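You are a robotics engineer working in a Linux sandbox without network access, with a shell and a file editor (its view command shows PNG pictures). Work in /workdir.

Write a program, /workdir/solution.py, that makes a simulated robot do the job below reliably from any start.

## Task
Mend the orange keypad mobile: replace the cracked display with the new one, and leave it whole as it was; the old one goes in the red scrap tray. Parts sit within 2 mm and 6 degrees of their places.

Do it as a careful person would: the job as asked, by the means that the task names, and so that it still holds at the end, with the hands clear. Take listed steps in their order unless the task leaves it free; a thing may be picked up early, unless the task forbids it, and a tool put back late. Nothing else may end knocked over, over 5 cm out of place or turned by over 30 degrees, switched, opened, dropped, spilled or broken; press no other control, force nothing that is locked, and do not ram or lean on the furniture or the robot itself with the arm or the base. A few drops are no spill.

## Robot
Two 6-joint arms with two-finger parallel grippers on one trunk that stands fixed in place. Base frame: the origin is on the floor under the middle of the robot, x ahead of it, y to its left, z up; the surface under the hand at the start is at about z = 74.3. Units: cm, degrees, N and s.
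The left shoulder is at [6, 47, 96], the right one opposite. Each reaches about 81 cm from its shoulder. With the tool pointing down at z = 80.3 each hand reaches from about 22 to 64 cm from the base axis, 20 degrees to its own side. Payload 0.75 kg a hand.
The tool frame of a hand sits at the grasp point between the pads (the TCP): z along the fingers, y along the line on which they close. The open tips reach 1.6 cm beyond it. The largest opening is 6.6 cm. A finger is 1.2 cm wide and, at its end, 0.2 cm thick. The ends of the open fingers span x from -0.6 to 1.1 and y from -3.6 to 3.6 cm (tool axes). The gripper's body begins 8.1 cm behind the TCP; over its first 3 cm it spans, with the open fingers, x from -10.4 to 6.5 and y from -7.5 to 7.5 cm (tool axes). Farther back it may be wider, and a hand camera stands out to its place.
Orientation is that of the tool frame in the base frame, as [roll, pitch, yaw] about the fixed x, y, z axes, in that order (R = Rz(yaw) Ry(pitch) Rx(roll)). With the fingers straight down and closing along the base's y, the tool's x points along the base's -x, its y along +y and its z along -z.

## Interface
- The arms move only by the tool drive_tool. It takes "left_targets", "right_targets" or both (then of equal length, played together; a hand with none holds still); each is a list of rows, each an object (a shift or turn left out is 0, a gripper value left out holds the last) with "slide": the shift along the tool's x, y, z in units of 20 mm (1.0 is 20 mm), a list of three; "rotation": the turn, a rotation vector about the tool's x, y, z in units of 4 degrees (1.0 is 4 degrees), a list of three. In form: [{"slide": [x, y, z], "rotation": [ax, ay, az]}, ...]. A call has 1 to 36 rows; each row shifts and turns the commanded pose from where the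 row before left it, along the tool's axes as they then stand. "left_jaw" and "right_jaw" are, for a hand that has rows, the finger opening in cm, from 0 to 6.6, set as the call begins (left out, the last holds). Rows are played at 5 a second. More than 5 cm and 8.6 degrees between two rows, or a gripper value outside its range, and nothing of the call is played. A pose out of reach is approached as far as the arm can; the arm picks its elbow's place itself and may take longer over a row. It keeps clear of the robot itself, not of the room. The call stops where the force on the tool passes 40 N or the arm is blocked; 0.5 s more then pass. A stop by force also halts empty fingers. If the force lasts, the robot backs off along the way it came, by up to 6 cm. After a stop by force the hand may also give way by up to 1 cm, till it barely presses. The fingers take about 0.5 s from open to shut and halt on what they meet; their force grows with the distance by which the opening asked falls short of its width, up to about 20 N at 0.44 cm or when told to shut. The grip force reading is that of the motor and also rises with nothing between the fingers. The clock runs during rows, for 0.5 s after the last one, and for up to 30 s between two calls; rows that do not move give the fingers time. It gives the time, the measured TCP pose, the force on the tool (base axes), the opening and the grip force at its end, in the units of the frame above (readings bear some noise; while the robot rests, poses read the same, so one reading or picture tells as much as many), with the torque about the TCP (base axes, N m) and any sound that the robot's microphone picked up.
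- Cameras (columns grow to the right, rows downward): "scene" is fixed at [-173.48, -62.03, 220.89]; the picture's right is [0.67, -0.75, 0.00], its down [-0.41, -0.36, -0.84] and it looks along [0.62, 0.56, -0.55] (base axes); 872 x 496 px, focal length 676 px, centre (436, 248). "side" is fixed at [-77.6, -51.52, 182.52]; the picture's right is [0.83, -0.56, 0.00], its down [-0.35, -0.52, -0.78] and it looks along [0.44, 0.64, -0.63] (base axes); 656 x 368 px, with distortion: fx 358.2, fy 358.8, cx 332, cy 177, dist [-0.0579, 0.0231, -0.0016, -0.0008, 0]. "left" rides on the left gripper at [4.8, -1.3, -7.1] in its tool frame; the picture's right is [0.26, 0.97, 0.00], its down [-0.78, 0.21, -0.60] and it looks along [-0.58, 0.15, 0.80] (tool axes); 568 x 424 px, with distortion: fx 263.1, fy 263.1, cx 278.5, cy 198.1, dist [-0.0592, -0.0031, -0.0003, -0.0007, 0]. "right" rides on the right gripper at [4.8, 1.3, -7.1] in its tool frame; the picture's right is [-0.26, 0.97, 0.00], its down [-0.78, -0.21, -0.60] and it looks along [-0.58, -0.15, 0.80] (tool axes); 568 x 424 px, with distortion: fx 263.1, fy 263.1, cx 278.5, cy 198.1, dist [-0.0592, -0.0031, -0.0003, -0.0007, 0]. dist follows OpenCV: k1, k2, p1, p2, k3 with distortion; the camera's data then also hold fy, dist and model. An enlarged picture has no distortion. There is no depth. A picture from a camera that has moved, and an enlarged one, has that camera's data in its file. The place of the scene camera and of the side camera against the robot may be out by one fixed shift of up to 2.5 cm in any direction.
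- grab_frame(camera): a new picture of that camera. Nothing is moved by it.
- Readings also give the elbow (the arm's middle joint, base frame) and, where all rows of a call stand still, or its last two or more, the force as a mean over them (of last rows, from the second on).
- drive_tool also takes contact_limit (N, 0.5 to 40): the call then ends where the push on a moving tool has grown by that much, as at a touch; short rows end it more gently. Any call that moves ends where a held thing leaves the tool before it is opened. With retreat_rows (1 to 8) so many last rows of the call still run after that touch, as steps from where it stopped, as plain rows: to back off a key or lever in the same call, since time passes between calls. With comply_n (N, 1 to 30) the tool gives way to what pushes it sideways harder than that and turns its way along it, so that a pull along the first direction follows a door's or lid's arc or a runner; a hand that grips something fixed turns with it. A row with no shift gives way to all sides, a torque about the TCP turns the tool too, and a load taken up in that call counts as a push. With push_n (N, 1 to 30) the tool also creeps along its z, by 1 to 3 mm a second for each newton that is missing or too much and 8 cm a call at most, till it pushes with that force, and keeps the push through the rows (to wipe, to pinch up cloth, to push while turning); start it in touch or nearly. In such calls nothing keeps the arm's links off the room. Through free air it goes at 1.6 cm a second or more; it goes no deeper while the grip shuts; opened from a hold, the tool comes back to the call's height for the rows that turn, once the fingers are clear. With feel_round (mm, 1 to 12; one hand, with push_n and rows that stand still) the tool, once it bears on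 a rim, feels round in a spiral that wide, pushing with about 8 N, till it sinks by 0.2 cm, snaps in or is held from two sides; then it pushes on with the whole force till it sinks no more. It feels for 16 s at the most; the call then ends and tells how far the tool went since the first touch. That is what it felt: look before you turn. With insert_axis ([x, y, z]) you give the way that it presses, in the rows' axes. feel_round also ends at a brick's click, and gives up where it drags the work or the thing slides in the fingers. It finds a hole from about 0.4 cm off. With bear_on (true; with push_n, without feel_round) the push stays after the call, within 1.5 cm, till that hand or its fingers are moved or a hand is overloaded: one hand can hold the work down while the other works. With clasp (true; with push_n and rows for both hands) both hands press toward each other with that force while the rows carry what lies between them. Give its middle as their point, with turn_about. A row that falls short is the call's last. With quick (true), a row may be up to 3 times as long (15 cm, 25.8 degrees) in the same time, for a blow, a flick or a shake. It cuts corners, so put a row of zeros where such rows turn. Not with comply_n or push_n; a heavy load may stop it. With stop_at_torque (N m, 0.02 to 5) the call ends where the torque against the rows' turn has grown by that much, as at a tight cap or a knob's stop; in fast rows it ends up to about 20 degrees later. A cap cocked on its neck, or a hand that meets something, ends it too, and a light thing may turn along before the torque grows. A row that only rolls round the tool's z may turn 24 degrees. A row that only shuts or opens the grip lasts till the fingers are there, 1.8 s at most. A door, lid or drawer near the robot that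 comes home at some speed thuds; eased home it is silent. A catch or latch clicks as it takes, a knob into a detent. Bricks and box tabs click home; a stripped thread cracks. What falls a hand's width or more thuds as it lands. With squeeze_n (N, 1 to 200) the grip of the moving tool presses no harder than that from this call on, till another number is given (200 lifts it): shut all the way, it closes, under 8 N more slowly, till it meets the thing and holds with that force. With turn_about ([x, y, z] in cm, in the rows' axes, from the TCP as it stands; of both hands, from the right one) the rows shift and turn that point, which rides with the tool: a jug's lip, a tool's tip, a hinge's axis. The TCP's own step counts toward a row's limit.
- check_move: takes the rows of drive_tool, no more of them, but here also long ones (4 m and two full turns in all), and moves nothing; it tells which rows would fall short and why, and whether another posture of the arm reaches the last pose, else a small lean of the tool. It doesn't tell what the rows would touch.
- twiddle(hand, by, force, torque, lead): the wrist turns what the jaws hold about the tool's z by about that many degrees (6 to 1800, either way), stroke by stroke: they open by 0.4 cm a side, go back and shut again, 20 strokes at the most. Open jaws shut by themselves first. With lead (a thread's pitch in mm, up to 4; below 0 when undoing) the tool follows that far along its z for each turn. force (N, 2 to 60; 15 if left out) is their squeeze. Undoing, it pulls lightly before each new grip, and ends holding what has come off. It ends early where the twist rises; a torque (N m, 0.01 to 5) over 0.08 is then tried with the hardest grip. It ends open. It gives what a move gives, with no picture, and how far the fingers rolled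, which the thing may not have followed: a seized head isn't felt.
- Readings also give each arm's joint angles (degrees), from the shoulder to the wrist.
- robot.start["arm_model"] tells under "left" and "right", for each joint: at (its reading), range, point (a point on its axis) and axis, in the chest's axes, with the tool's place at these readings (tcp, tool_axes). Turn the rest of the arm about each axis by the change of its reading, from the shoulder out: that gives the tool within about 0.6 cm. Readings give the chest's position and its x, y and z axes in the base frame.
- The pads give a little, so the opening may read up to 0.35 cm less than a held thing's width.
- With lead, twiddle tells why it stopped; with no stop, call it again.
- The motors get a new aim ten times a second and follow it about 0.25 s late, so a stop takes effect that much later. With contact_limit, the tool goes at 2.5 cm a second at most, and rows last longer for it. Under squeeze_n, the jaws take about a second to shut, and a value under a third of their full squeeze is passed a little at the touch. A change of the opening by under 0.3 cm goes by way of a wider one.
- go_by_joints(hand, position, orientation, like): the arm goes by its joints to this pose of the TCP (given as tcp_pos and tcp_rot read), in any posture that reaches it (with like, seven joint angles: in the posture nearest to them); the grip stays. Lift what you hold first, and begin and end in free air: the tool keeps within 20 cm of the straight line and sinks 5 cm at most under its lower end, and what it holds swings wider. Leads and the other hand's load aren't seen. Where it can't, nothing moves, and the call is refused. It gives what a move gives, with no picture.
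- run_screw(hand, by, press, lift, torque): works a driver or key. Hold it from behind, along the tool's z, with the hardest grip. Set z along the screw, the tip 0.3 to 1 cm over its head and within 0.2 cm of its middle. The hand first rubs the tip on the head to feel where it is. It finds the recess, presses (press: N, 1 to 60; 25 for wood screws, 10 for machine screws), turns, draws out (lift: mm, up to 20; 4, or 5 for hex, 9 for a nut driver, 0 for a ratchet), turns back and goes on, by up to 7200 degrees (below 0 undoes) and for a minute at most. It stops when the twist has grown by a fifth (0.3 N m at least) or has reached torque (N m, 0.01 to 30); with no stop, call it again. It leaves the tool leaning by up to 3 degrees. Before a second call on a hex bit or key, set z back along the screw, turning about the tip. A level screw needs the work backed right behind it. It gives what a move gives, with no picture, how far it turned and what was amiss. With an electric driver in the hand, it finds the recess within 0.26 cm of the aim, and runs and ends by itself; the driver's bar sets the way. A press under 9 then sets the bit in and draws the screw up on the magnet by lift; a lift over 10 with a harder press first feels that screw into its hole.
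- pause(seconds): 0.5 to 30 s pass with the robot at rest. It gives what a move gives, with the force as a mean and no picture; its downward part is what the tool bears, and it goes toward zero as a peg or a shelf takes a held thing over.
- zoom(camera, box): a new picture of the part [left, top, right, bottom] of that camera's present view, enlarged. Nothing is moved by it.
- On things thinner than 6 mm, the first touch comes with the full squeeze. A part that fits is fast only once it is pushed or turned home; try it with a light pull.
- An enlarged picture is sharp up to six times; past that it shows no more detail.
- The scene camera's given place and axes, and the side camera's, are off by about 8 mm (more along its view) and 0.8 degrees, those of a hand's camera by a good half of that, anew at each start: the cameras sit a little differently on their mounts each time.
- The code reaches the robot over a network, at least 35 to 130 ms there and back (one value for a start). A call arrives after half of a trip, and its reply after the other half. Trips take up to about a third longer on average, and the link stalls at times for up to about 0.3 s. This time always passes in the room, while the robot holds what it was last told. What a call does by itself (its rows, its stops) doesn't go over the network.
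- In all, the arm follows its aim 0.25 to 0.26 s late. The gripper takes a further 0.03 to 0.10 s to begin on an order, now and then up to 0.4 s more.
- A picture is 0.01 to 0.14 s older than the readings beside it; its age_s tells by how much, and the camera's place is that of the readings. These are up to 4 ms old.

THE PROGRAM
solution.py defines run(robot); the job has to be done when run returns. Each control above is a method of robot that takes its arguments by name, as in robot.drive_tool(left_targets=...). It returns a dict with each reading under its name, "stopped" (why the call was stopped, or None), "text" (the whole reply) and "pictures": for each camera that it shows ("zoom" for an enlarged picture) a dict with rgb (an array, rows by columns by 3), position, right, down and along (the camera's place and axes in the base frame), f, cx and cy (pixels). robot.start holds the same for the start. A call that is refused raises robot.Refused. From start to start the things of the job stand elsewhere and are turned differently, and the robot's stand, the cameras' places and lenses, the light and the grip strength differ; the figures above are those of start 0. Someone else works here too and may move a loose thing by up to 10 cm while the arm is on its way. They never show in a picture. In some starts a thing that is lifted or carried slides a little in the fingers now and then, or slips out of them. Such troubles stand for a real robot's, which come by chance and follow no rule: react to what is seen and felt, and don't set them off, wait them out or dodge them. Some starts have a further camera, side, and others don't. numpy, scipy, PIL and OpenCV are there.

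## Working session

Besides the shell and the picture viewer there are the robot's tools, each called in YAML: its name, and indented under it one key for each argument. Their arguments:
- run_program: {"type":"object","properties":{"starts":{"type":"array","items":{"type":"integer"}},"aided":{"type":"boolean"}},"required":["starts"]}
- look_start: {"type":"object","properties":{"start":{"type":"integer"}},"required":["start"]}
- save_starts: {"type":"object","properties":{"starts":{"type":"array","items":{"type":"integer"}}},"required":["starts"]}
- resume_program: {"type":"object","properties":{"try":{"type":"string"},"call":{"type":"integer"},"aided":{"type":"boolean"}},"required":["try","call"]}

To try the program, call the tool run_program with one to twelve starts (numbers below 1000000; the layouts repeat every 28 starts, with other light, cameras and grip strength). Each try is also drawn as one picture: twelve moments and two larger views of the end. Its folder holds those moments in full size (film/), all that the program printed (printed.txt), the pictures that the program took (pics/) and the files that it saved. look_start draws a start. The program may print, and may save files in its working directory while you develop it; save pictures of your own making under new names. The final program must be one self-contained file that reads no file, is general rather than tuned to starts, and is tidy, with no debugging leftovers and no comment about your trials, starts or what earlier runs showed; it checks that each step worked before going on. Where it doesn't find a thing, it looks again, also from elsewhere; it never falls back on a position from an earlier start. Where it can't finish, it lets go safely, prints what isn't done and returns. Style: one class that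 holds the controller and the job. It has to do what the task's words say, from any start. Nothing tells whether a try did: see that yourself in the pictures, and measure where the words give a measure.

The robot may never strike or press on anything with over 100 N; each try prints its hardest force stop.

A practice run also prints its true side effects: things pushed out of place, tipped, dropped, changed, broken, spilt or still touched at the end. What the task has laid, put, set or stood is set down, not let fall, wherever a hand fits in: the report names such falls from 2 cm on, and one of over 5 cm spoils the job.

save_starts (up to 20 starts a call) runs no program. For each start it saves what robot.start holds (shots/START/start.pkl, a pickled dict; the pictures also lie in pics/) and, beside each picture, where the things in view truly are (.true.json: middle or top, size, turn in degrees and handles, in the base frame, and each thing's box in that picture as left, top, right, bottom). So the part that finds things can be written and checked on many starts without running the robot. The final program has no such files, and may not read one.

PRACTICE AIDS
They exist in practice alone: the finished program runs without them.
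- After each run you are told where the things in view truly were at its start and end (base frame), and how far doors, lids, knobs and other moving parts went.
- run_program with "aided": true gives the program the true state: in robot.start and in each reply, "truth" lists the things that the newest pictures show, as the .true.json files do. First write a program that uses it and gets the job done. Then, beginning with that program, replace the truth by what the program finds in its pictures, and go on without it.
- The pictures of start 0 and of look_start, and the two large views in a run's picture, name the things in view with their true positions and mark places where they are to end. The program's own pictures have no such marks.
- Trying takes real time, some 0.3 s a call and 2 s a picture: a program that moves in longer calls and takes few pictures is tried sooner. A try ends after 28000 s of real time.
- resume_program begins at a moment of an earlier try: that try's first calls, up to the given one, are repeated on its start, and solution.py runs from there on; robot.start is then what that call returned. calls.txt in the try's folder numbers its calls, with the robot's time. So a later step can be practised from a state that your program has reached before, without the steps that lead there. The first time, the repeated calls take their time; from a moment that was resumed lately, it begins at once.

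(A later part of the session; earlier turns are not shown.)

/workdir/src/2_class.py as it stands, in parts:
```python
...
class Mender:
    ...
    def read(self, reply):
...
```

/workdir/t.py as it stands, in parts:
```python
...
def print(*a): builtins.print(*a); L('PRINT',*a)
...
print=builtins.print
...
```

```bash
cd /workdir && sed -n 24,165p runs/046_start216/log.txt | grep -v -e aim | sed 's/  */ /g' | cut -c1-175; sed -n 1064,1232p src/2_class.py
```

```text
 p16 fix l ok 667/667 jump [ 0.16 0.15 0.11 0.22 0.02 -0.1 ] tip [-8.33 8.26 15.59]
== pick cover from seat t=62.7 call 44 cpu 8 left at [-0. -0. 0.4] dir 0 lean 15 cost 0.0
 p17 fix l ok 640/692 jump [-0.09 -0.04 -0.07 -0.19 0. 0.07] tip [-0.09 -0.13 3.65]
 p17 see cover ok sh0.96 n484 col0.83 [-0. 0. 1.5 0.09 0.02 -0.01] d [-0. 0. -0. 0.09 0.02 -0.01] TRUE 0.0,0.0 z1.5..2.4 y0 t0
 settle 6 [-0.17 -0.16 -0.17 -0.58 0.61 0.09]
 ! 75.2 None ['heard: pop, pop']
 shut w 5.34 tip [-0.29 -0.08 1.63]
 p18 see cover ok sh0.97 n457 col0.79 [ 0.22 0.15 2.48 0.57 -0.65 0.05] d [-0.03 -0.01 0.05 0.04 -0.04 0.08] TRUE 0.2,0.2 z2.4..3.5 y0 t1
 held w 5.34 grasp off [ 0.26 -0.01 0.33 0.53 -0.96 0.13] clicks 0
 carry to [-1.5 -8.75 -2. 0. -0. 0. ]
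 p19 fix l FAILED 19/234 jump [0. 0. 0. 0. 0. 0.] tip [-1.79 -7.38 1.74]
 p20 see cover ok sh0.97 n455 col0.90 [-1.48 -7.39 1.72 0.66 -5.96 1.04] d [ 0.05 -0. 0.05 -0.2 -4.62 0.06] TRUE -1.7,-7.5 z0.9..3.2 y1 t6
 settle 5 [ 0.52 1.2 2.27 0.78 -3.13 -0.6 ]
PRINT Trying again: something is in the way under the back cover.
 carry to [ -1.5 -14. -2. 0. -0. 0. ]
 p21 fix l FAILED 0/3 jump [0. 0. 0. 0. 0. 0.] tip [ -1.92 -14.02 0.34]
 p22 see cover ok sh0.97 n456 col0.90 [ -1.65 -14.03 0.28 0.27 2.78 -0.58] d [-0.03 0. -0.01 0.32 2.94 -0.1 ] TRUE -1.8,-14.0 z-0.3..1.3 y-1 t3
 settle 5 [ 0.61 0.37 1.3 -0.01 -2.25 0.11]
PRINT Backing off: something is in the way under the back cover.
 let go [ -0.84 -13.63 -0.81 0.07 -2.36 0.02] F [-2.9, 5.4, 15.9]
 p23 fix l FAILED 44/532 jump [0. 0. 0. 0. 0. 0.] tip [ 1.52 -12.36 7.95]
 p24 see cover ok sh0.67 n358 col0.93 [ -0.75 -13.49 -1.79 0.06 4.33 0.11] d [0.25 0.26 0.21 0.06 4.33 0.11] TRUE -1.0,-13.5 z-0.9..0.0 y0 t0
 p25 fix l FAILED 2/220 jump [0. 0. 0. 0. 0. 0.] tip [ 0.73 -12.67 4.88]
 p26 see cover ok sh1.00 n531 col0.91 [ -0.82 -13.51 -0.69 0.31 -0.35 0. ] d [-0.07 0.24 0.71 0.31 -0.35 0. ] TRUE -1.0,-13.5 z-0.9..0.0 y0 t0
 p27 fix l FAILED 224/740 jump [0. 0. 0. 0. 0. 0.] tip [ 0.48 -0.35 2.9 ]
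 p28 fix l ok 213/699 jump [ 0.01 -0. -0. 0. 0.1 0.01] tip [ 0.48 -0.36 2.89]
 p27 see frame BAD sh0.26 n27 col-0.40 [-0.17 0.08 0.49 -0.21 0.38 -2.02] d [-0.17 0.08 0.16 -0.21 0.38 -2.02] TRUE -1.0,-13.6 z-2.0..-0.6 y0 t0
 p27 see frame BAD sh0.17 n51 col-0.31 [-0.36 -0.46 1.27 0.09 -0.11 -0.26] d [-0.36 -0.46 0.94 0.09 -0.11 -0.26] TRUE -1.0,-13.6 z-2.0..-0.6 y0 t0
 p27 see frame BAD sh0.19 n41 col-0.39 [ 0.28 0.01 1.3 -0.06 -0.02 2.03] d [ 0.28 0.01 0.97 -0.06 -0.02 2.03] TRUE -1.0,-13.6 z-2.0..-0.6 y0 t0
 p27 see frame BAD sh0.53 n98 col-0.38 [ 0.62 -0.45 0.57 -5.52 0.49 -0.06] d [ 0.62 -0.45 0.24 -5.52 0.49 -0.06] TRUE -1.0,-13.6 z-2.0..-0.6 y0 t0
PRINT Trying again: the middle frame is not to be seen in the phone.
 p29 fix l ok 577/1017 jump [-0.09 0.08 0.04 0.1 -0.06 0.18] tip [-0.4 1.54 7.52]
 p30 see frame BAD sh0.34 n84 col0.44 [ 1.05 16.18 -1.63 -13.68 24.09 -177.27] d [ 1.3 0.93 -0.23 -13.68 24.09 -177.27] TRUE -1.0,-13.6 z-2.0..-0.6 y0 t0
 p31 see frame BAD sh0.23 n48 col0.50 [ 5.52 15.89 -1.7 -4.83 16.61 9.75] d [ -0.77 -0.39 0.3 24.64 7.16 -168.34] TRUE -1.0,-13.6 z-2.0..-0.6 y0 t0
 p32 fix l ok 570/1058 jump [ 0.03 -0.04 0.04 -0.19 -0.11 -0.09] tip [-0.29 2.4 15.92]
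 p33 see frame BAD sh0.27 n113 col0.59 [ 12.85 -22.19 1.12 4.29 5.27 -4.64] d [-1.15 0.81 0.72 4.29 5.27 -4.64] TRUE -1.0,-13.6 z-2.0..-0.6 y0 t0
 p34 see frame BAD sh0.27 n98 col0.62 [ 16.87 -24.18 -1.63 15.03 -1.16 1.41] d [ 0.87 -1.68 -1.43 15.03 -1.16 1.41] TRUE -1.0,-13.6 z-2.0..-0.6 y0 t0
 p35 see frame BAD sh0.29 n112 col0.63 [ 11.06 -24.21 -1.66 3.04 22.35 -176.11] d [ 0.06 -1.47 -2.06 1.02 21.39 -166.25] TRUE -1.0,-13.6 z-2.0..-0.6 y0 t0
 p36 fix l ok 429/843 jump [ 0.07 0.02 -0.08 0.05 0.19 -0.09] tip [-8.55 8.47 13.68]
 p37 see frame BAD sh0.19 n73 col0.48 [-30.68 6.66 -1.98 0.13 -0.07 88.77] d [-0.09 1.43 -0.58 0.04 -0.13 -1.23] TRUE -1.0,-13.6 z-2.0..-0.6 y0 t0
 p38 see frame BAD sh0.28 n104 col0.45 [-29.99 -0.26 -1.19 -1.39 -1.99 89.18] d [ 0.49 0.24 0.81 -2.15 -0.39 -0.81] TRUE -1.0,-13.6 z-2.0..-0.6 y0 t0
 p39 see frame BAD sh0.26 n101 col0.51 [-29.89 8.5 -1.14 -3.93 -0.18 91.55] d [-0.02 0.14 0.26 -2.81 2.14 11.58] TRUE -1.0,-13.6 z-2.0..-0.6 y0 t0
 p40 fix l ok 252/364 jump [-0.17 -0.12 -0.13 -0.26 0.15 -0.13] tip [ 7.63 -11.17 13.5 ]
 p41 see frame BAD sh0.18 n80 col0.50 [-29.88 -13.45 -1.51 -4.03 6.13 98.85] d [ -0.05 -1.88 -0.11 9.47 -1.95 -170.78] TRUE -1.0,-13.6 z-2.0..-0.6 y0 t0
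 p42 see frame BAD sh0.23 n94 col0.48 [-28.78 -4.74 -1.45 -10.14 -9.15 90.64] d [ -0.01 -0.78 -0.05 0.99 19.1 -177.96] TRUE -1.0,-13.6 z-2.0..-0.6 y0 t0
 p43 see frame BAD sh0.18 n78 col0.52 [-30.1 -17. -1.62 -2.45 5.2 96.84] d [-0. 1.35 0.38 1.72 4.79 6.9 ] TRUE -1.0,-13.6 z-2.0..-0.6 y0 t0
 p44 fix l ok 265/404 jump [ 0.08 -0.01 -0.05 -0.08 0.01 -0. ] tip [ -3.91 -10.79 13.07]
 p45 see frame BAD sh0.15 n63 col0.39 [-30.56 -7.94 -2. 0.38 -0.41 -92.73] d [ 0.06 1.81 -0.6 0.03 0.76 177.27] TRUE -1.0,-13.6 z-2.0..-0.6 y0 t0
 p46 see frame BAD sh0.15 n63 col0.40 [-30.51 -6.18 -2.01 -0.33 -0.32 92.43] d [ -0.07 -1.76 -0.61 0.02 0.64 -177.57] TRUE -1.0,-13.6 z-2.0..-0.6 y0 t0
 p47 see frame BAD sh0.16 n68 col0.48 [-30.53 -16.72 -2. -0.32 -0.08 92.65] d [-0.22 1.78 -0.6 -0.25 0.15 2.65] TRUE -1.0,-13.6 z-2.0..-0.6 y0 t0
 p48 fix r ok 189/281 jump [-0.01 0.02 0.06 -0.04 0.05 -0.08] tip [14.44 5.54 14.06]
 p49 see frame BAD sh0.15 n42 col0.44 [ 10.8 16.16 -1.99 -0.18 -0.17 179.95] d [ 0.8 0.41 0.01 -0.18 -0.17 179.95] TRUE -1.0,-13.6 z-2.0..-0.6 y0 t0
 p50 see frame BAD sh0.39 n79 col0.44 [15.27 16. -1.42 11.77 23.78 3.62] d [ -0.77 -0.25 0.58 36.29 -17.96 -171.7 ] TRUE -1.0,-13.6 z-2.0..-0.6 y0 t0
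 p51 see frame BAD sh0.29 n75 col0.62 [ 13.78 -23.98 -2.45 0.82 -44.54 169.6 ] d [ 0.53 -2.23 -2.25 0.82 -44.54 169.6 ] TRUE -1.0,-13.6 z-2.0..-0.6 y0 t0
 p52 fix r ok 41/41 jump [ 0.02 0. -0. 0.01 -0.02 0.05] tip [14.18 -9.43 13.43]
 p53 see frame BAD sh0.12 n54 col0.45 [ 11.1 -25.9 -2. -0.03 0.01 9.12] d [ 0.85 -2.15 -2.4 -0.03 0.01 9.12] TRUE -1.0,-13.6 z-2.0..-0.6 y0 t0
 p54 see frame BAD sh0.30 n86 col0.59 [ 16.31 -25.46 -1.7 12.48 5.11 -6.38] d [ 0.19 1.71 -2.1 -7.73 18.89 172.44] TRUE -1.0,-13.6 z-2.0..-0.6 y0 t0
 p55 see frame ok sh0.46 n55 col0.39 [ 27.98 -17.68 -1.77 -44.24 41.18 -86.1 ] d [ 1.68 -0.27 -2.17 -54.29 -1.95 -3.6 ] TRUE -1.0,-13.6 z-2.0..-0.6 y0 t0
 p56 fix r FAILED 0/0 jump [0. 0. 0. 0. 0. 0.] tip [ 26.15 -16.8 5.19]
 p57 see frame BAD sh0.05 n18 col0.36 [ 29.56 -22.81 -2. 0.02 -0. -135.53] d [ 0.29 -1.3 -0.6 0.02 -0.01 -175.53] TRUE -1.0,-13.6 z-2.0..-0.6 y0 t0
 p58 see frame BAD sh0.03 n10 col0.28 [ 29.17 -22.71 -2.01 0.03 0.03 -129.24] d [ -1.54 -2.24 -2.41 -0.05 -0.02 170.76] TRUE -1.0,-13.6 z-2.0..-0.6 y0 t0
 p59 see frame BAD sh0.11 n36 col0.37 [ 30.54 -15.45 -2. -0. 0. -90.19] d [-0.05 0.79 -1.8 -0. 0. -0.19] TRUE -1.0,-13.6 z-2.0..-0.6 y0 t0
 p60 fix l ok 261/549 jump [0. 0.11 0.06 0.08 0.06 0.19] tip [-5.42 7.25 8.29]
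 p61 see frame BAD sh0.12 n52 col0.47 [-30.12 11.37 -2.02 0.58 -0.49 -97.78] d [-0.62 -1.87 -0.62 0.67 0.06 -7.78] TRUE -1.0,-13.6 z-2.0..-0.6 y0 t0
 p62 see frame BAD sh0.14 n62 col0.46 [-30.29 2.58 -2.01 0.32 -0.24 -95.08] d [ -0.67 2.04 -0.61 -0.07 0.54 174.92] TRUE -1.0,-13.6 z-2.0..-0.6 y0 t0
 p63 see frame BAD sh0.15 n61 col0.45 [-30.32 -0.39 -2. 0.34 -0.41 -94.77] d [ -1.39 1.32 -0. 0.07 0.73 175.23] TRUE -1.0,-13.6 z-2.0..-0.6 y0 t0
 p64 fix l ok 196/363 jump [-0.02 -0.07 -0.03 -0.06 0.08 -0.13] tip [ 6.52 -11.82 7.53]
 p65 see frame BAD sh0.22 n75 col0.51 [ -17.04 -25.34 -1.37 2.36 5.05 -179.05] d [ 0.79 1.34 0.03 -3.23 1.51 0.87] TRUE -1.0,-13.6 z-2.0..-0.6 y0 t0
 p66 see frame BAD sh0.22 n71 col0.47 [ -18.36 -25.17 -1.48 0.37 -17.52 -179.07] d [ 0.89 -0.67 0.52 0.37 -17.52 -179.07] TRUE -1.0,-13.6 z-2.0..-0.6 y0 t0
 p67 see frame BAD sh0.25 n100 col0.45 [-29.11 -4.67 -1.74 10.27 -6.25 -96.05] d [-0.08 -1.86 -0.34 10.36 2.52 -6.34] TRUE -1.0,-13.6 z-2.0..-0.6 y0 t0
 p68 fix l ok 205/279 jump [-0.02 0.01 0.01 0.01 -0.03 0.03] tip [ -5.45 -11.61 7.41]
 p69 see frame BAD sh0.19 n81 col0.43 [-30.35 -12.7 -1.66 -3.89 6.18 97.59] d [ 1.2 -2.1 -0.26 9.47 -2.15 -172.04] TRUE -1.0,-13.6 z-2.0..-0.6 y0 t0
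 p70 see frame BAD sh0.18 n72 col0.46 [-30.13 -17.77 -1.52 4.01 5.14 -97.58] d [ 0.73 1.88 -0.12 -8.61 -1.06 172.12] TRUE -1.0,-13.6 z-2.0..-0.6 y0 t0
 p71 see frame BAD sh0.18 n68 col0.47 [-30.63 -18.08 -2.02 -0.68 -1.12 89.61] d [ 0.74 -2.04 -0.62 0.26 -1.74 169.6 ] TRUE -1.0,-13.6 z-2.0..-0.6 y0 t0
 p72 fix r ok 54/59 jump [ 0.01 0. 0.01 -0.02 0.01 -0.06] tip [15.73 4.95 8.02]
 p73 see frame BAD sh0.33 n69 col0.21 [ 11.95 15.63 -0.39 -28.22 9.54 -171.56] d [ 0.95 0.13 1.01 -28.22 9.54 -171.56] TRUE -1.0,-13.6 z-2.0..-0.6 y0 t0
 p74 see frame BAD sh0.32 n56 col0.39 [ 18.4 15.93 -1.76 -22.04 -1.04 -174.5 ] d [ -0.9 -0.43 0.24 0.68 -14.39 4.13] TRUE -1.0,-13.6 z-2.0..-0.6 y0 t0
 p75 see frame BAD sh0.12 n26 col0.45 [ 18.26 15.93 -1.63 -11.95 -0.65 -176.75] d [ -0.11 1.18 -0.23 -0.93 -7.72 -17.12] TRUE -1.0,-13.6 z-2.0..-0.6 y0 t0
 p76 fix r FAILED 0/0 jump [0. 0. 0. 0. 0. 0.] tip [15.63 -9.86 7.66]
 p77 see frame ok sh1.00 n124 col0.31 [ 27.42 -14.5 -1.22 40.41 40.27 83.12] d [ 0.25 -0.33 -1.62 0.14 78.42 161.84] TRUE -1.0,-13.6 z-2.0..-0.6 y0 t0
== pick battery from seat t=269.4 call 181 cpu 100 right at [0. 0. 0.69] dir 180 lean 15 cost 0.0
 p78 fix r FAILED 160/532 jump [0. 0. 0. 0. 0. 0.] tip [-2.85 -0.22 3.32]
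 p79 fix r ok 527/1047 jump [-0.07 0.04 0.02 0.06 0.15 0.09] tip [-2.92 -0.18 3.35]
 p78 see battery BAD sh0.21 n37 col-0.93 [-2.7 -0.06 1.07 0.03 -0.34 -0.06] d [ 0.12 -0.06 0.07 0.03 -0.34 -0.06] TRUE -4.3,-5.9 z-2.0..-1.0 y1 t0
 p78 see battery BAD sh0.29 n51 col-0.90 [-2.67 0.46 1.01 -0.01 -0.03 -0.02] d [ 0.15 0.46 0.01 -0.01 -0.03 -0.02] TRUE -4.3,-5.9 z-2.0..-1.0 y1 t0
 p78 see battery BAD sh0.20 n35 col-0.93 [-2.67 -0.07 1.02 -0.08 -0.03 -0.32] d [ 0.15 -0.07 0.02 -0.08 -0.03 -0.32] TRUE -4.3,-5.9 z-2.0..-1.0 y1 t0
 p78 see battery BAD sh0.34 n48 col-0.92 [-2.8 -0.2 1.3 2.27 4.78 1.03] d [ 0.02 -0.2 0.3 2.27 4.78 1.03] TRUE -4.3,-5.9 z-2.0..-1.0 y1 t0
PRINT Trying again: the battery is not to be seen in the phone.
 p80 fix r ok 604/945 jump [ 0.06 -0.09 0.06 -0.1 -0.07 0.11] tip [-2.31 0.91 7.15]
 p81 see battery ok sh1.00 n91 col0.66 [-4.25 -5.88 -2.03 1.19 0.18 0.45] d [ 0.02 0.12 -0.03 1.2 0.08 -9.55] TRUE -4.3,-5.9 z-2.0..-1.0 y1 t0
== pick speaker from seat t=285.6 call 192 cpu 107 right at [0. 0. 0.67] dir 180 lean 15 cost 0.0
 p82 fix r FAILED 78/536 jump [0. 0. 0. 0. 0. 0.] tip [ 3.42 -0.3 3.53]
 p83 fix r ok 282/616 jump [-0.01 0.04 -0.15 -0.02 -0.03 -0.04] tip [ 3.41 -0.26 3.38]
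 p82 see speaker BAD sh0.06 n8 col-0.82 [ 3.33 0.06 1. -0.09 -0.13 -0.13] d [-0.05 0.06 -0. -0.09 -0.13 -0.13] TRUE 2.9,-5.4 z-2.0..-1.0 y-3 t0
 p82 see speaker BAD sh0.15 n19 col-0.78 [ 3.15 -0.39 1. -0.02 -0.01 3.5 ] d [-0.23 -0.39 -0. -0.02 -0.01 3.5 ] TRUE 2.9,-5.4 z-2.0..-1.0 y-3 t0
 p82 see speaker BAD sh0.05 n6 col-0.82 [ 3.32 0.06 1. 0. -0.01 -0.57] d [-0.06 0.06 -0. 0. -0.01 -0.57] TRUE 2.9,-5.4 z-2.0..-1.0 y-3 t0
 p82 see speaker BAD sh0.16 n21 col-0.56 [ 3.89 0.36 1.72 69.99 -8.11 15.14] d [ 0.51 0.36 0.72 69.99 -8.11 15.14] TRUE 2.9,-5.4 z-2.0..-1.0 y-3 t0
PRINT Trying again: the speaker is not to be seen in the phone.
 p84 fix r ok 485/717 jump [-0.02 0.04 0.04 0.09 -0. -0.02] tip [0.97 0.87 7.82]
 p85 see speaker BAD sh0.00 n0 col-0.43 [ -1.22 2.15 2.34 33.83 -107.28 -107.28] d [ -0.77 -1.94 2.54 41.77 100.84 100.84] TRUE 2.9,-5.4 z-2.0..-1.0 y-3 t0
 p86 see speaker ok sh1.00 n76 col0.60 [ 2.96 -5.49 -2.02 0.07 0.2 -2.76] d [ -0.03 0.02 -0.02 0.09 0.19 -12.76] TRUE 2.9,-5.4 z-2.0..-1.0 y-3 t0
== pick camera from seat t=301.1 call 204 cpu 114 right at [-0.08 0. 0.67] dir 180 lean 15 cost 0.0
 p87 fix r FAILED 94/362 jump [0. 0. 0. 0. 0. 0.] tip [ 5.14 -0.16 3.56]
 p88 fix r ok 245/425 jump [ 0.03 -0.03 -0.05 -0.02 -0.04 0.02] tip [ 5.17 -0.19 3.51]
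 p87 see camera ok sh0.95 n105 col0.75 [ 5.36 -0.06 1. 0.17 0.54 -0.18] d [ 0.16 -0.06 -0. 0.17 0.54 -0.18] TRUE 5.3,-0.1 z1.0..2.0 y0 t0
 settle 3 [-0.05 0.02 -0.08 0.65 0.87 0.28]
 shut w 1.08 tip [ 5.15 -0.01 1.46]
 p89 see camera ok sh0.98 n82 col0.63 [5.18 0.26 1.79 0.88 4.15 0.21] d [ 0.13 0.01 0.02 -0.08 3.55 0.06] TRUE 5.2,0.2 z1.8..2.8 y0 t1
 held w 1.08 grasp off [ 0.1 -0. 0.23 -0.72 2.98 -0.34] clicks 0
 carry to [ 6.75 -6.5 -2. -0. 0. -0. ]
 p90 fix r ok 125/185 jump [-0.02 -0.02 0.05 -0.08 -0.03 -0.02] tip [ 6.55 -6.48 0.68]
 p91 see camera ok sh0.95 n79 col0.62 [ 6.76 -6.47 0.28 0.05 -1.09 0.34] d [ 0.01 0. 0.02 -0.02 -0.89 0.01] TRUE 6.8,-6.5 z0.1..1.1 y0 t4
 settle 5 [ 0.08 -0.03 0.19 -0.27 -0.46 -0.06]
 let go [ 6.84 -6.53 -1.91 -0.27 -0.46 -0.06] F [-1.3, -2.1, 7.8]
 p92 see camera ok sh0.97 n108 col0.75 [ 6.88 -6.52 -1.95 -0.1 -0.24 0.01] d [ 0.04 0.01 -0.04 0.16 0.22 0.07] TRUE 6.9,-6.5 z-2.0..-1.1 y0 t0
        return [(part.seat[0, 3] + x, y, 0) for x in (-3, 3) for y in (-3.8, 3.8)]

    def carry(self, arm, goal):
        """Lifts the held part and carries it to above a pose, as low as what lies on the way allows."""
        part = arm.held
        hand = apply(inv(arm.grasp), np.vstack([finger_points(arm.opening), HAND_BODY]))
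        heights = grown(self.heights(part), 0.7)
        # The phone's pins stand over its shell, and on its way the arm keeps its height to a centimetre only.
        heights[heights > 0.8] = np.maximum(heights[heights > 0.8], 1.3)
        heights = np.maximum(heights, MAT + 1.6)
        way = gap(part.T, goal)
        count = int(max(norm(way[:2]), norm(way[3:]) / 6)) + 2
        poses = np.array([between(part.T, goal, share) for share in np.linspace(0, 1, count)])
        z = poses[:, 2, 3] + self.depth(heights, poses, np.vstack([part.hull, hand])) + CLEARANCE
        poses[:, 2, 3] = [z[max(i - 1, 0):i + 4].max() for i in range(count)]
        tips = poses @ inv(arm.grasp)
        if poses[0, 2, 3] > part.T[2, 3] + 0.2:
            self.glide(arm, tips[:1], 0.7)
            if poses[0, 2, 3] > part.T[2, 3] + 0.25 and not self.lift(arm, poses[0, 2, 3] - part.T[2, 3]):
                raise RuntimeError(f'the {part.title} is caught')
        self.glide(arm, tips[1:], 1.3)

    def let_go(self, arm, place):
        part, arm.held = arm.held, None
        part.place = place
        self.relax(arm, arm.gripped + (0.8 if part.name in ('old', 'new') else 1.0), 4)
        self.rise(arm, 2)

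    def set_down(self, arm, goal, place):
        """Lowers the held part onto the mat or the tray's floor, lets go and checks that it lies there."""
        part = arm.held
        self.measure_held(arm)
        if self.settle(arm, shift(z=-0.1) @ goal @ inv(arm.grasp), 0.3) > 0.8:
            self.clutter[height_map([(part.shape, part.T)]) > MAT] = 1
            raise RuntimeError(f'something is in the way under the {part.title}')
        if part.name in SMALL and slope(goal) > 20:
            return self.let_go(arm, 'lost')
        self.let_go(arm, place)
        pic = self.close_up(arm, part, 0.8)
        fit = self.measure(arm, pic, part, [part.T, goal], (0.4, 0.4, 0.2, 2, 2, 4), 0.5, (0, -4, 4))
        if not fit.good or slope(goal) > 5:
            fit = self.measure_loose(arm, pic, part, part.T, 0.8)
        if not fit.good:
            self.lose(part, 'does not lie where it was set down')
        part.T = fit.pose

    def put_on_mat(self, arm, goal):
        """Sets the held part down at the goal, or at another spot if that is no longer free."""
        part = arm.held
        for _ in range(3):
            if goal is not None:
                self.carry(arm, goal)
                self.overview(arm)
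            heights = grown(self.heights(part), 0.35)
            spots, costs = self.free_spots(part, heights)
            if goal is not None and any(norm(gap(spot, goal)[:2]) < 0.8 for spot in spots):
                return self.set_down(arm, goal, 'mat')
            grip = Record(**{**vars(part.grip), 'T': inv(arm.grasp)})
            move = self.best_move(part, [grip], 'mat', spots, costs, heights)
            if move is None:
                break
            goal = move.goal
        raise RuntimeError(f'there is no room on the mat for the {part.title}')

    def put_in_tray(self, arm, goal):
        part, tray = arm.held, self.parts['tray']
        self.carry(arm, shift(z=0.01) @ goal)
        self.glide(arm, [shift(z=tray.T[2, 3] + tray.shape.high[2] + 1 - part.T[2, 3]) @ self.tip(arm)])
        pic = self.photograph(arm)
        self.fix(arm, pic, 0.6)
        fit = self.measure_loose(arm, pic, tray, tray.T, 1.2)
        if not fit.good or fit.share < 0.6:
            self.lose(tray, 'is not where it was')
        goal, tray.T = fit.pose @ inv(tray.T) @ goal, fit.pose
        self.glide(arm, [shift(z=part.T[2, 3] - goal[2, 3]) @ goal @ inv(arm.grasp)], 0.5)
        self.set_down(arm, goal, 'tray')

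    def misfit(self, part, T=None):
        """How far a part is off its seat: sideways at its worst corner, and the heights of middle and top corner."""
        corners = box_corners(part.shape.low, part.shape.high * (1, 1, 0)) * (1, 1, 0)
        error = apply(inv(part.seat) @ (part.T if T is None else T), corners) - corners
        return Record(side=norm(error[:, :2], axis=1).max(), height=error[:, 2].mean(), top=error[:, 2].max())

    def sight_seat(self, arm):
        pic = self.close_up(arm, arm.held, 0.3, self.landmarks(arm.held))
        if not self.fix(arm, pic):
            self.fix(arm, self.photograph(arm), 0.6)
        self.measure_held(arm, pic)

    def insert(self, arm):
        """Lowers the held part into its seat; where it lands on the rim, lifts it, looks again and tries anew."""
        part = arm.held
        if part.long:
            # A long part hides the jig, so the last look at that is taken from beside it.
            for y in np.copysign(4.5, part.T[1, 3]) * np.array([1, -1]):
                beside = shift(y=y) @ part.seat
                if np.isfinite(self.strain(arm, beside @ inv(arm.grasp))):
                    self.carry(arm, beside)
                    self.overview(arm)
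                    break
        self.carry(arm, part.seat)
        self.sight_seat(arm)
        for attempt in range(10):
            angle = np.radians(137 * attempt)
            aside = 0.08 * (attempt > 1) * np.array([np.cos(angle), np.sin(angle)])
            home = part.seat @ inv(arm.grasp)
            self.settle(arm, shift(*aside, part.rim + 0.15) @ home, 0.05)
            if self.lower(arm, home[2, 3] - 0.05) < part.rim - 0.1 and part.clicks:
                self.bear_down(arm, 0.3)
            self.sight_seat(arm)
            miss = self.misfit(part)
            # Where the fingertips meet the phone first, a part that is past the rim has to do the last bit by itself.
            low = miss.height < min(0.24 + PROUD * bool(part.clicks) + 0.06 * attempt, part.rim - 0.1)
            if miss.side < 0.2 and low or part.clicks and self.clicks >= part.clicks:
                self.let_go(arm, 'loose')
                part.unchecked = True
                self.inspect(arm, part)
                return
            self.lift(arm, max(part.rim + 0.9 - miss.height, 0.4))
        raise RuntimeError(f'the {part.title} does not go into its seat')

    def click_home(self, part):
        """Presses frame or cover home with both fingertips. If it stays high, what is under it has to be checked."""
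        top = part.seat[2, 3] + (part.shape.high[2] if part.name == 'cover' else 1.15)
        heights = grown(self.heights(), 0.35)
        for x in (0.9, 1.6) if part.name == 'frame' else (0, -2.5, 2.5):
            point = shift(x, 0, top + 0.1)
            grips = [Record(arm=arm, T=hand_pose(direction, lean), cost=abs(lean - 15) / 12 + (arm is not self.active))
                     for arm in self.arms for direction in (0, 180) for lean in LEANS[:5]]
            grip = min(grips, key=lambda g: g.cost + self.cost(g, point[None], heights, True)[0])
            arm = grip.arm
            self.travel(arm, shift(z=2) @ point @ grip.T, 4.2)
            self.inspect(arm, part)
            if part.place != 'seat':
                return
            self.settle(arm, point @ grip.T, 0.15)
            for degrees in (0.3, 0.8, 1.4, 2.2):
                if self.clicks < part.clicks or degrees < 2:
                    self.bear_down(arm, degrees)
            self.rise(arm, 1.5, 0.3)
            if self.clicks >= part.clicks:
                part.T, part.unchecked, self.clicks = part.seat, False, part.clicks
                return
        # The snap may have gone unheard.
        self.check_seat(part, PROUD)
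        if part.place == 'seat':
            self.clicks = part.clicks
        else:
            for name in ['board'] if part.name == 'frame' else SMALL:
                self.parts[name].unchecked = True

    def back_off(self):
        """After a failed step: sets down what the hand still holds, opens it and takes it up."""
        arm = self.active
        for attempt in range(4 if arm else 0):
            try:
                if arm.held and attempt == 0:
                    self.put_on_mat(arm, None)
                elif arm.held:
                    part = arm.held
                    self.lower(arm, self.tip(arm)[2, 3] + self.depth(self.heights(part), part.T, part.hull))
                    self.let_go(arm, 'lost')
                self.relax(arm, max(arm.opening, arm.gripped + 0.6))
                self.rise(arm, max(3.5 - self.tip(arm)[2, 3], 0.5))
                return self.take_aim(arm)
            except (RuntimeError, self.robot.Refused) as trouble:
                print(f'Backing off: {trouble}.')

    # ---------------------------------------------------------------- the job
```

```bash
cd /workdir && python3 - <<'E'
import glob,re
rows=[]
for f in sorted(glob.glob('runs/0[34]*_start*/log.txt')):
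    if int(f[5:8])<34: continue
    L=open(f).read().split('\n')
    for i,l in enumerate(L):
        if l.startswith('== pick cover from seat'):
            seg=[]
            for m in L[i+1:i+25]:
                if m.startswith('==') or 'carry' in m: break
                seg.append(m)
            s=' '.join(seg)
            sh=re.findall(r'shut w \S+ tip \[([^\]]*)\]',s); g=re.findall(r'grasp off \[([^\]]*)\]',s); st=re.findall(r'settle \d+ \[([^\]]*)\]',s)
            order=re.findall(r"heard: ([a-z, ]*)|(shut) w",s)
            print(f[5:17],l.split()[10],'settle',[x.split()[2] for x in st],'shut',[x.split()[2] for x in sh],'off',[x.split()[2] for x in g],[a or b for a,b in order])
E
sed -n 56,74p src/2_class.py; sed -n 526,684p src/2_class.py
```

```text
034_start11/ left settle ['-0.11'] shut ['1.78'] off ['0.15'] ['shut', 'pop']
034_start2/l left settle ['-0.02'] shut ['1.86'] off ['0.01'] ['pop', 'shut']
034_start6/l left settle ['-0.04'] shut ['1.83'] off ['0.08'] ['shut', 'pop']
034_start7/l left settle ['0.'] shut ['1.86'] off ['0.01'] ['shut', 'pop']
035_start10/ left settle ['-0.04'] shut ['1.85'] off ['0.04'] ['shut', 'pop']
035_start12/ left settle ['-0.16'] shut ['1.72'] off ['0.2'] ['shut', 'pop']
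035_start13/ left settle ['-0.42', '-0.42', '-0.43', '-0.35'] shut [] off [] []
035_start13/ right settle ['-0.24', '-0.2', '0.09'] shut ['1.98'] off ['-0.1'] ['shut', 'pop']
035_start14/ left settle ['-0.15'] shut ['1.74'] off ['0.1'] ['shut', 'pop']
035_start15/ left settle ['-0.37', '0.05'] shut ['1.91'] off ['0.2'] ['pop', 'shut']
035_start17/ left settle ['-0.08'] shut ['1.8'] off ['0.05'] ['shut', 'pop']
035_start8/l left settle ['0.02'] shut ['1.79'] off ['0.13'] ['shut', 'pop']
035_start9/l left settle ['-0.18', '-0.24', '0.1'] shut ['1.94'] off ['0.08'] ['pop', 'shut']
036_start18/ left settle ['0.03'] shut ['1.9'] off ['0.'] ['shut', 'pop']
036_start19/ left settle ['-0.44', '-0.17', '0.05'] shut ['1.99'] off ['-0.11'] ['shut', 'pop']
036_start20/ left settle ['-0.11'] shut ['1.81'] off ['0.09'] ['shut', 'pop']
036_start21/ right settle ['0.04'] shut ['1.79'] off ['0.11'] ['shut', 'pop']
037_start18/ left settle ['-0.12'] shut ['1.78'] off ['0.07'] ['shut', 'pop']
037_start19/ left settle ['-0.19', '0.06'] shut ['1.95'] off ['-0.07'] ['shut', 'pop']
037_start20/ left settle ['-0.31', '0.06'] shut ['2.03'] off ['0.48'] ['pop, pop', 'shut']
037_start21/ right settle ['-0.12'] shut ['1.79'] off ['0.09'] ['shut', 'pop']
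038_start18/ left settle ['0.04'] shut ['1.87'] off ['0.03'] ['shut', 'pop']
038_start19/ left settle ['-0.26', '-0.03'] shut ['1.79'] off ['0.08'] ['shut', 'pop']
038_start20/ left settle ['-0.29', '0.07'] shut ['2.06'] off ['-0.06'] ['pop', 'shut']
038_start21/ right settle ['-0.53', '0.09'] shut ['1.89'] off ['0.'] ['shut', 'pop']
038_start22/ right settle ['-0.1'] shut ['1.78'] off ['0.1'] ['shut', 'pop']
038_start23/ left settle ['-0.24', '-0.19', '0.05'] shut ['1.94'] off ['-0.07'] ['shut', 'pop']
038_start24/ right settle ['-0.35', '0.06'] shut ['1.93'] off ['-0.03'] ['shut', 'pop']
038_start25/ left settle ['-0.13'] shut ['1.82'] off ['0.14'] ['pop', 'shut']
038_start26/ right settle ['-0.24', '-0.33', '0.08'] shut ['1.87'] off ['0.03'] ['shut', 'pop']
038_start27/ left settle ['-0.08'] shut ['1.8'] off ['0.1'] ['shut', 'pop']
039_start46/ left settle ['-0.03'] shut ['1.75'] off ['0.12'] ['shut', 'pop']
039_start47/ left settle ['0.07'] shut ['1.84'] off ['0.06'] ['shut', 'pop']
039_start50/ right settle ['-0.28', '-0.17', '0.1'] shut ['1.86'] off ['0.03'] ['shut', 'pop']
040_start46/ left settle ['-0.06'] shut ['1.74'] off ['0.19'] ['shut', 'pop']
040_start47/ left settle ['0.08'] shut ['1.97'] off ['-0.12'] ['shut', 'pop']
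041_start46/ left settle ['-0.33', '-0.03'] shut ['1.87'] off ['0.03'] ['shut', 'pop']
041_start50/ right settle ['-0.11'] shut ['1.69'] off ['0.19'] ['shut', 'pop']
042_start196 left settle ['0.04'] shut ['1.85'] off ['0.02'] ['shut', 'pop']
042_start197 left settle ['-0.04'] shut ['1.81'] off ['0.09'] ['shut', 'pop']
042_start198 left settle ['-0.04'] shut ['1.82'] off ['0.08'] ['shut', 'pop']
042_start199 left settle ['0.01'] shut ['1.85'] off ['0.04'] ['shut', 'pop']
042_start200 left settle ['-0.17'] shut ['1.73'] off ['0.17'] ['shut', 'pop']
042_start201 left settle ['-0.12'] shut ['1.82'] off ['0.13'] ['pop', 'shut']
042_start202 left settle ['-0.32', '0.07'] shut ['1.96'] off [] ['shut', 'pop']
042_start203 left settle ['0.1'] shut ['2.02'] off ['-0.08'] ['shut', 'pop']
043_start202 left settle ['-0.01'] shut ['1.8'] off ['0.08'] ['shut', 'pop']
044_start202 left settle ['-0.11'] shut ['1.74'] off ['0.16'] ['shut', 'pop']
045_start204 left settle ['-0.37', '-0.11'] shut ['1.78'] off ['0.07'] ['shut', 'pop']
046_start205 left settle ['-0.08'] shut ['1.8'] off ['0.13'] ['shut', 'pop']
046_start206 left settle ['-0.09'] shut ['1.76'] off ['0.14'] ['shut', 'pop']
046_start207 left settle ['-0.42', '-0.04'] shut ['1.97'] off ['0.03'] ['pop', 'shut']
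046_start208 left settle ['0.02'] shut ['1.65'] off ['0.2'] ['shut', 'pop']
046_start209 left settle ['-0.26', '-0.19', '-0.18', '-0.23'] shut [] off [] []
046_start209 right settle ['-0.01'] shut ['1.89'] off ['0.01'] ['shut', 'pop']
046_start210 left settle ['-0.01'] shut ['1.88'] off ['-0.04'] ['shut', 'pop']
046_start211 left settle ['-0.12'] shut ['1.62'] off ['0.26'] ['pop, pop', 'shut', 'snap']
046_start212 right settle ['0.1'] shut ['1.97'] off ['-0.12'] ['shut', 'pop']
046_start213 left settle ['-0.03'] shut ['1.8'] off ['0.1'] ['shut', 'pop']
046_start214 left settle ['-0.13'] shut ['1.76'] off ['0.14'] ['shut', 'pop']
046_start215 left settle ['-0.11'] shut ['1.8'] off ['0.08'] ['shut', 'pop']
046_start216 left settle ['-0.17'] shut ['1.63'] off ['0.33'] ['pop, pop', 'shut']

    # ---------------------------------------------------------------- readings

    def read(self, reply):
        self.listen(reply)
        for arm in self.arms:
            rotation = Rotation.from_euler('xyz', reply[arm.side + '_tcp_rot'], degrees=True).as_matrix()
            arm.reading = pose(rotation, reply[arm.side + '_tcp_pos'])
            arm.q, arm.opening = inverse(arm, arm.reading), reply[arm.side + '_grip_width']
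            arm.angles = list(reply[arm.side + '_joint angles'])
            if arm.held:
                arm.held.T = self.tip(arm) @ arm.grasp

    def listen(self, reply):
        """Counts the catches of frame and cover that hold: they snap as they take and pop as they let go."""
        for line in reply['text'].splitlines():
            if line.startswith('heard:'):
                self.clicks = max(0, self.clicks + line.count('snap') - line.count('pop'))

        return odd if odd.score > plain.score + 0.08 and not alike else plain

    def measure_held(self, arm, pic=None):
        """Finds how the part sits in the fingers, in which it may have swung or slid."""
        part, tip = arm.held, self.tip(arm)
        pic = pic or self.close_up(arm, part)
        starts = [tip @ turn(y=angle) @ arm.grasp for angle in (0, 2.5, -2.5, 5, -5, 10, -10)]
        sigma = (0.15, 0.05, 0.1, 1, 3, 1) if part.grip.turn == 0 else (0.05, 0.15, 0.1, 3, 1, 1)
        fit = self.measure(arm, pic, part, starts, sigma)
        if fit.share < 0.7:
            wider = self.measure(arm, pic, part, starts, sigma, span=0.5)
            fit = wider if wider.score > fit.score + 0.05 else fit
        if fit.good:
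            arm.grasp, part.T = inv(tip) @ fit.pose, fit.pose

    def look_closely(self, arm, part):
        """An enlarged picture of a part's seat, with the arm's estimate corrected by it."""
        pic = self.close_up(arm, part, 0.5, self.landmarks(part))
        if not self.fix(arm, pic) and not self.fix(arm, self.photograph(arm), 1.2):
            raise RuntimeError('the phone does not look as it should')
        return pic

    def inspect(self, arm, part):
        """Looks at a part in the phone, notes whether it sits in its seat or lies askew, and returns its pose."""
        pic = self.look_closely(arm, part)
        seat = shift(z=PROUD * (self.clicks < part.clicks)) @ part.seat
        fit = self.measure(arm, pic, part, [seat, part.T], (0.2, 0.2, 0.12, 2, 2, 3))
        if fit.share < 0.7:
            fit = self.likelier(part, fit, self.measure_loose(arm, pic, part, part.T, 0.6))
        if not fit.good:
            self.lose(part, 'is not to be seen in the phone')
        miss = self.misfit(part, fit.pose @ inv(seat) @ part.seat)
        seated = miss.side < 0.22 and miss.height < (0.22 if part.clicks else 0.32) or 0 < part.clicks <= self.clicks
        part.T, part.place = (seat, 'seat') if seated else (fit.pose, 'loose')
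        return fit.pose

    def side_look(self, part, seen):
        """A part's pose from a slanting view, which shows its height best once it has been seen from above."""
        opening = 1 if part.long else OPEN
        arm = self.look_at(part.seat[:3, 3], 14, directions=(90, 270), leans=(-5, -15, 5), opening=opening)
        if arm is None:
            return part.seat
        pic = self.look_closely(arm, part)
        starts = [levelled(seen, part.seat[2, 3] + z) for z in (0, part.rim)]
        fit = self.measure(arm, pic, part, starts, (0.2, 0.02, 0.3, 3, 3, 0.3))
        return fit.pose if fit.good else seen

    def check_seat(self, part, tolerance):
        """Makes sure that a part lies in its seat, and no higher than this over it."""
        arm = self.look_at(part.seat[:3, 3], 13)
        seen = self.inspect(arm, part) if arm else part.seat
        if part.place == 'seat':
            part.place = 'loose'
            seen = self.side_look(part, seen)
            part.T, part.place = (part.seat, 'seat') if self.misfit(part, seen).top < tolerance else (seen, 'loose')
        part.unchecked = False

    def lose(self, part, why):
        """Ends the step. Where the thing was counts as taken until the mat is seen to be bare there."""
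        self.clutter[height_map([(part.shape, part.T)]) > MAT] = 1
        part.place = 'lost'
        raise RuntimeError(f'the {part.title} {why}')

    def overview(self, arm):
        """A whole picture, used to correct the arm's estimate and the map of the mat."""
        pic = self.photograph(arm)
        self.fix(arm, pic, 0.8)
        self.map_mat(arm, pic)
        return pic

    def map_mat(self, arm, pic):
        """Notes how far the mat goes and which of its cells are bare."""
        view = self.view(arm)
        X = apply(view, MAP + (0, 0, MAT))
        uv = project(pic, X)
        seen = in_view(pic, uv) & (X[..., 2] > 0.6 * norm(X, axis=-1)) & (unit(X) @ view[:3, 2] < -0.55)
        rgb = sample(cv2.GaussianBlur(pic.rgb, (0, 0), 0.7), uv)
        blue, brightness = bluish(rgb), rgb.sum(-1)
        groove = brightness < 0.84 * cv2.morphologyEx(brightness, cv2.MORPH_CLOSE, np.ones((5, 5)))
        covered = np.zeros(seen.shape, np.uint8)
        _, _, member, solid = cast(self.scene(view), X[seen])
        covered[seen] = (member > 0) | (solid > 0)
        self.mat_seen |= cv2.erode(np.uint8(seen & blue), np.ones((3, 3)))
        seen &= (grown(covered, 0.6) == 0) & (cv2.erode(np.uint8(seen), np.ones((5, 5))) > 0)
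        layers = [(self.clutter, ~blue)]
        if self.tip(arm)[2, 3] > 7:
            layers.append((self.ribs, grown(np.uint8(seen & groove & blue), 0.25)))
        for layer, now in layers:
            layer[seen] = np.where(np.isnan(layer), now, (layer + now) / 2)[seen]
        self.clutter[(covered > 0) & (self.heights(surroundings=False) > MAT)] = 0
        _, labels, stats, _ = cv2.connectedComponentsWithStats(self.mat_seen)
        large = np.flatnonzero(stats[1:, cv2.CC_STAT_AREA] * CELL ** 2 > 60) + 1
        if len(large):
            self.off_mat[:] = 1
            cv2.fillConvexPoly(self.off_mat, cv2.convexHull(cv2.findNonZero(np.uint8(np.isin(labels, large)))), 0)

    def look_at(self, target, distance, arms=None, directions=range(0, 360, 45), leans=(15, 30, 0, -15), opening=OPEN):
        """Puts a hand's camera at this distance from a point, looking down on it between the fingers."""
        options, heights = [], self.heights()
        for arm in arms or self.arms:
            for direction in directions:
                for lean in leans:
                    hand = hand_pose(direction, lean)
                    line = -hand[:3, :3] @ arm.mount[:3, 3]
                    tip = shift(*(target - unit(line) * (distance - norm(line)))) @ hand
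                    cost = (self.strain(arm, tip[None])[0] + np.degrees(np.arccos(-unit(line)[2])) / 8
                            + abs(self.joints(arm, tip)[5] - arm.q[5]) / 150 + (direction % 180 > 0)
                            + (arm is not self.active) + abs(lean - leans[0]) / 6)
                    if np.isfinite(cost) and (self.depth(heights, tip, HAND_BODY) < -1 and tip[2, 3] > 3):
                        options.append((cost, arm, tip))
        if not options:
            return None
        _, arm, tip = min(options, key=lambda option: option[0])
        self.travel(arm, tip, opening)
        return arm

    def spot(self, arm, pic, part):
        """Looks for a lost thing in a whole picture and then in enlarged ones. Returns the best fit, if any is good."""
        view, ground = self.view(arm), self.heights(surroundings=False)
        reach = norm(part.shape.high[:2])
        highest, lowest = grown(ground, reach), -grown(-ground, reach)
        if part.name != 'tray':
            highest = np.maximum(highest, MAT + 0.6)
        nearness = np.clip(1 - cv2.distanceTransform(self.off_mat, cv2.DIST_L2, 3) * CELL / 10, 0, 1)
        distance = norm(MAP[..., :2] - part.T[:2, 3], axis=-1)
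        nearness *= 0.7 + 0.3 * np.exp(-(distance / 6) ** 2) - 0.35 * (distance > 13) * (part.name in SMALL)
        levels = [(z, nearness * (lowest < z + 0.7) * (highest > z - 0.35))
                  for z in np.arange(MAT, highest.max() + 0.3, 0.6)]
        before, best = part.T, None
        for guess in sightings(pic, view, self.scene(view), part, levels[:1] if part.name == 'tray' else levels):
            part.T = guess
            fit = self.all_fits(arm, self.close_up(arm, part, 1.5), part, guess)[0]
            if fit.good and (best is None or fit.score > best.score):
                best = fit
            if best and best.sure:
                break
        part.T = before
        if best:
            self.adopt(part, best.pose)
        return best

    def find(self, part):
        """Looks for a lost thing where it last was, and then all over the mat."""
        before, last = part.T, np.r_[part.T[:2, 3], MAT]
        places = sorted(self.survey_places(), key=lambda place: norm(place - last))
        for target, distance in [(last, 20), (last, 28)] + [(place, d) for d in (26, 20) for place in places]:
            arm = self.look_at(target, distance)
            fit = arm and self.spot(arm, self.overview(arm), part)
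            if fit and not fit.sure:
                arm = self.look_at(part.T[:3, 3], 22 if part.name == 'tray' else 17)
                fit = arm and self.spot(arm, self.overview(arm), part)
            if fit:
                if self.doubtful(part, fit):
                    self.study(part, before)
                part.place = 'loose'
                return
        raise RuntimeError(f'the {part.title} is nowhere to be seen')

    @staticmethod
```

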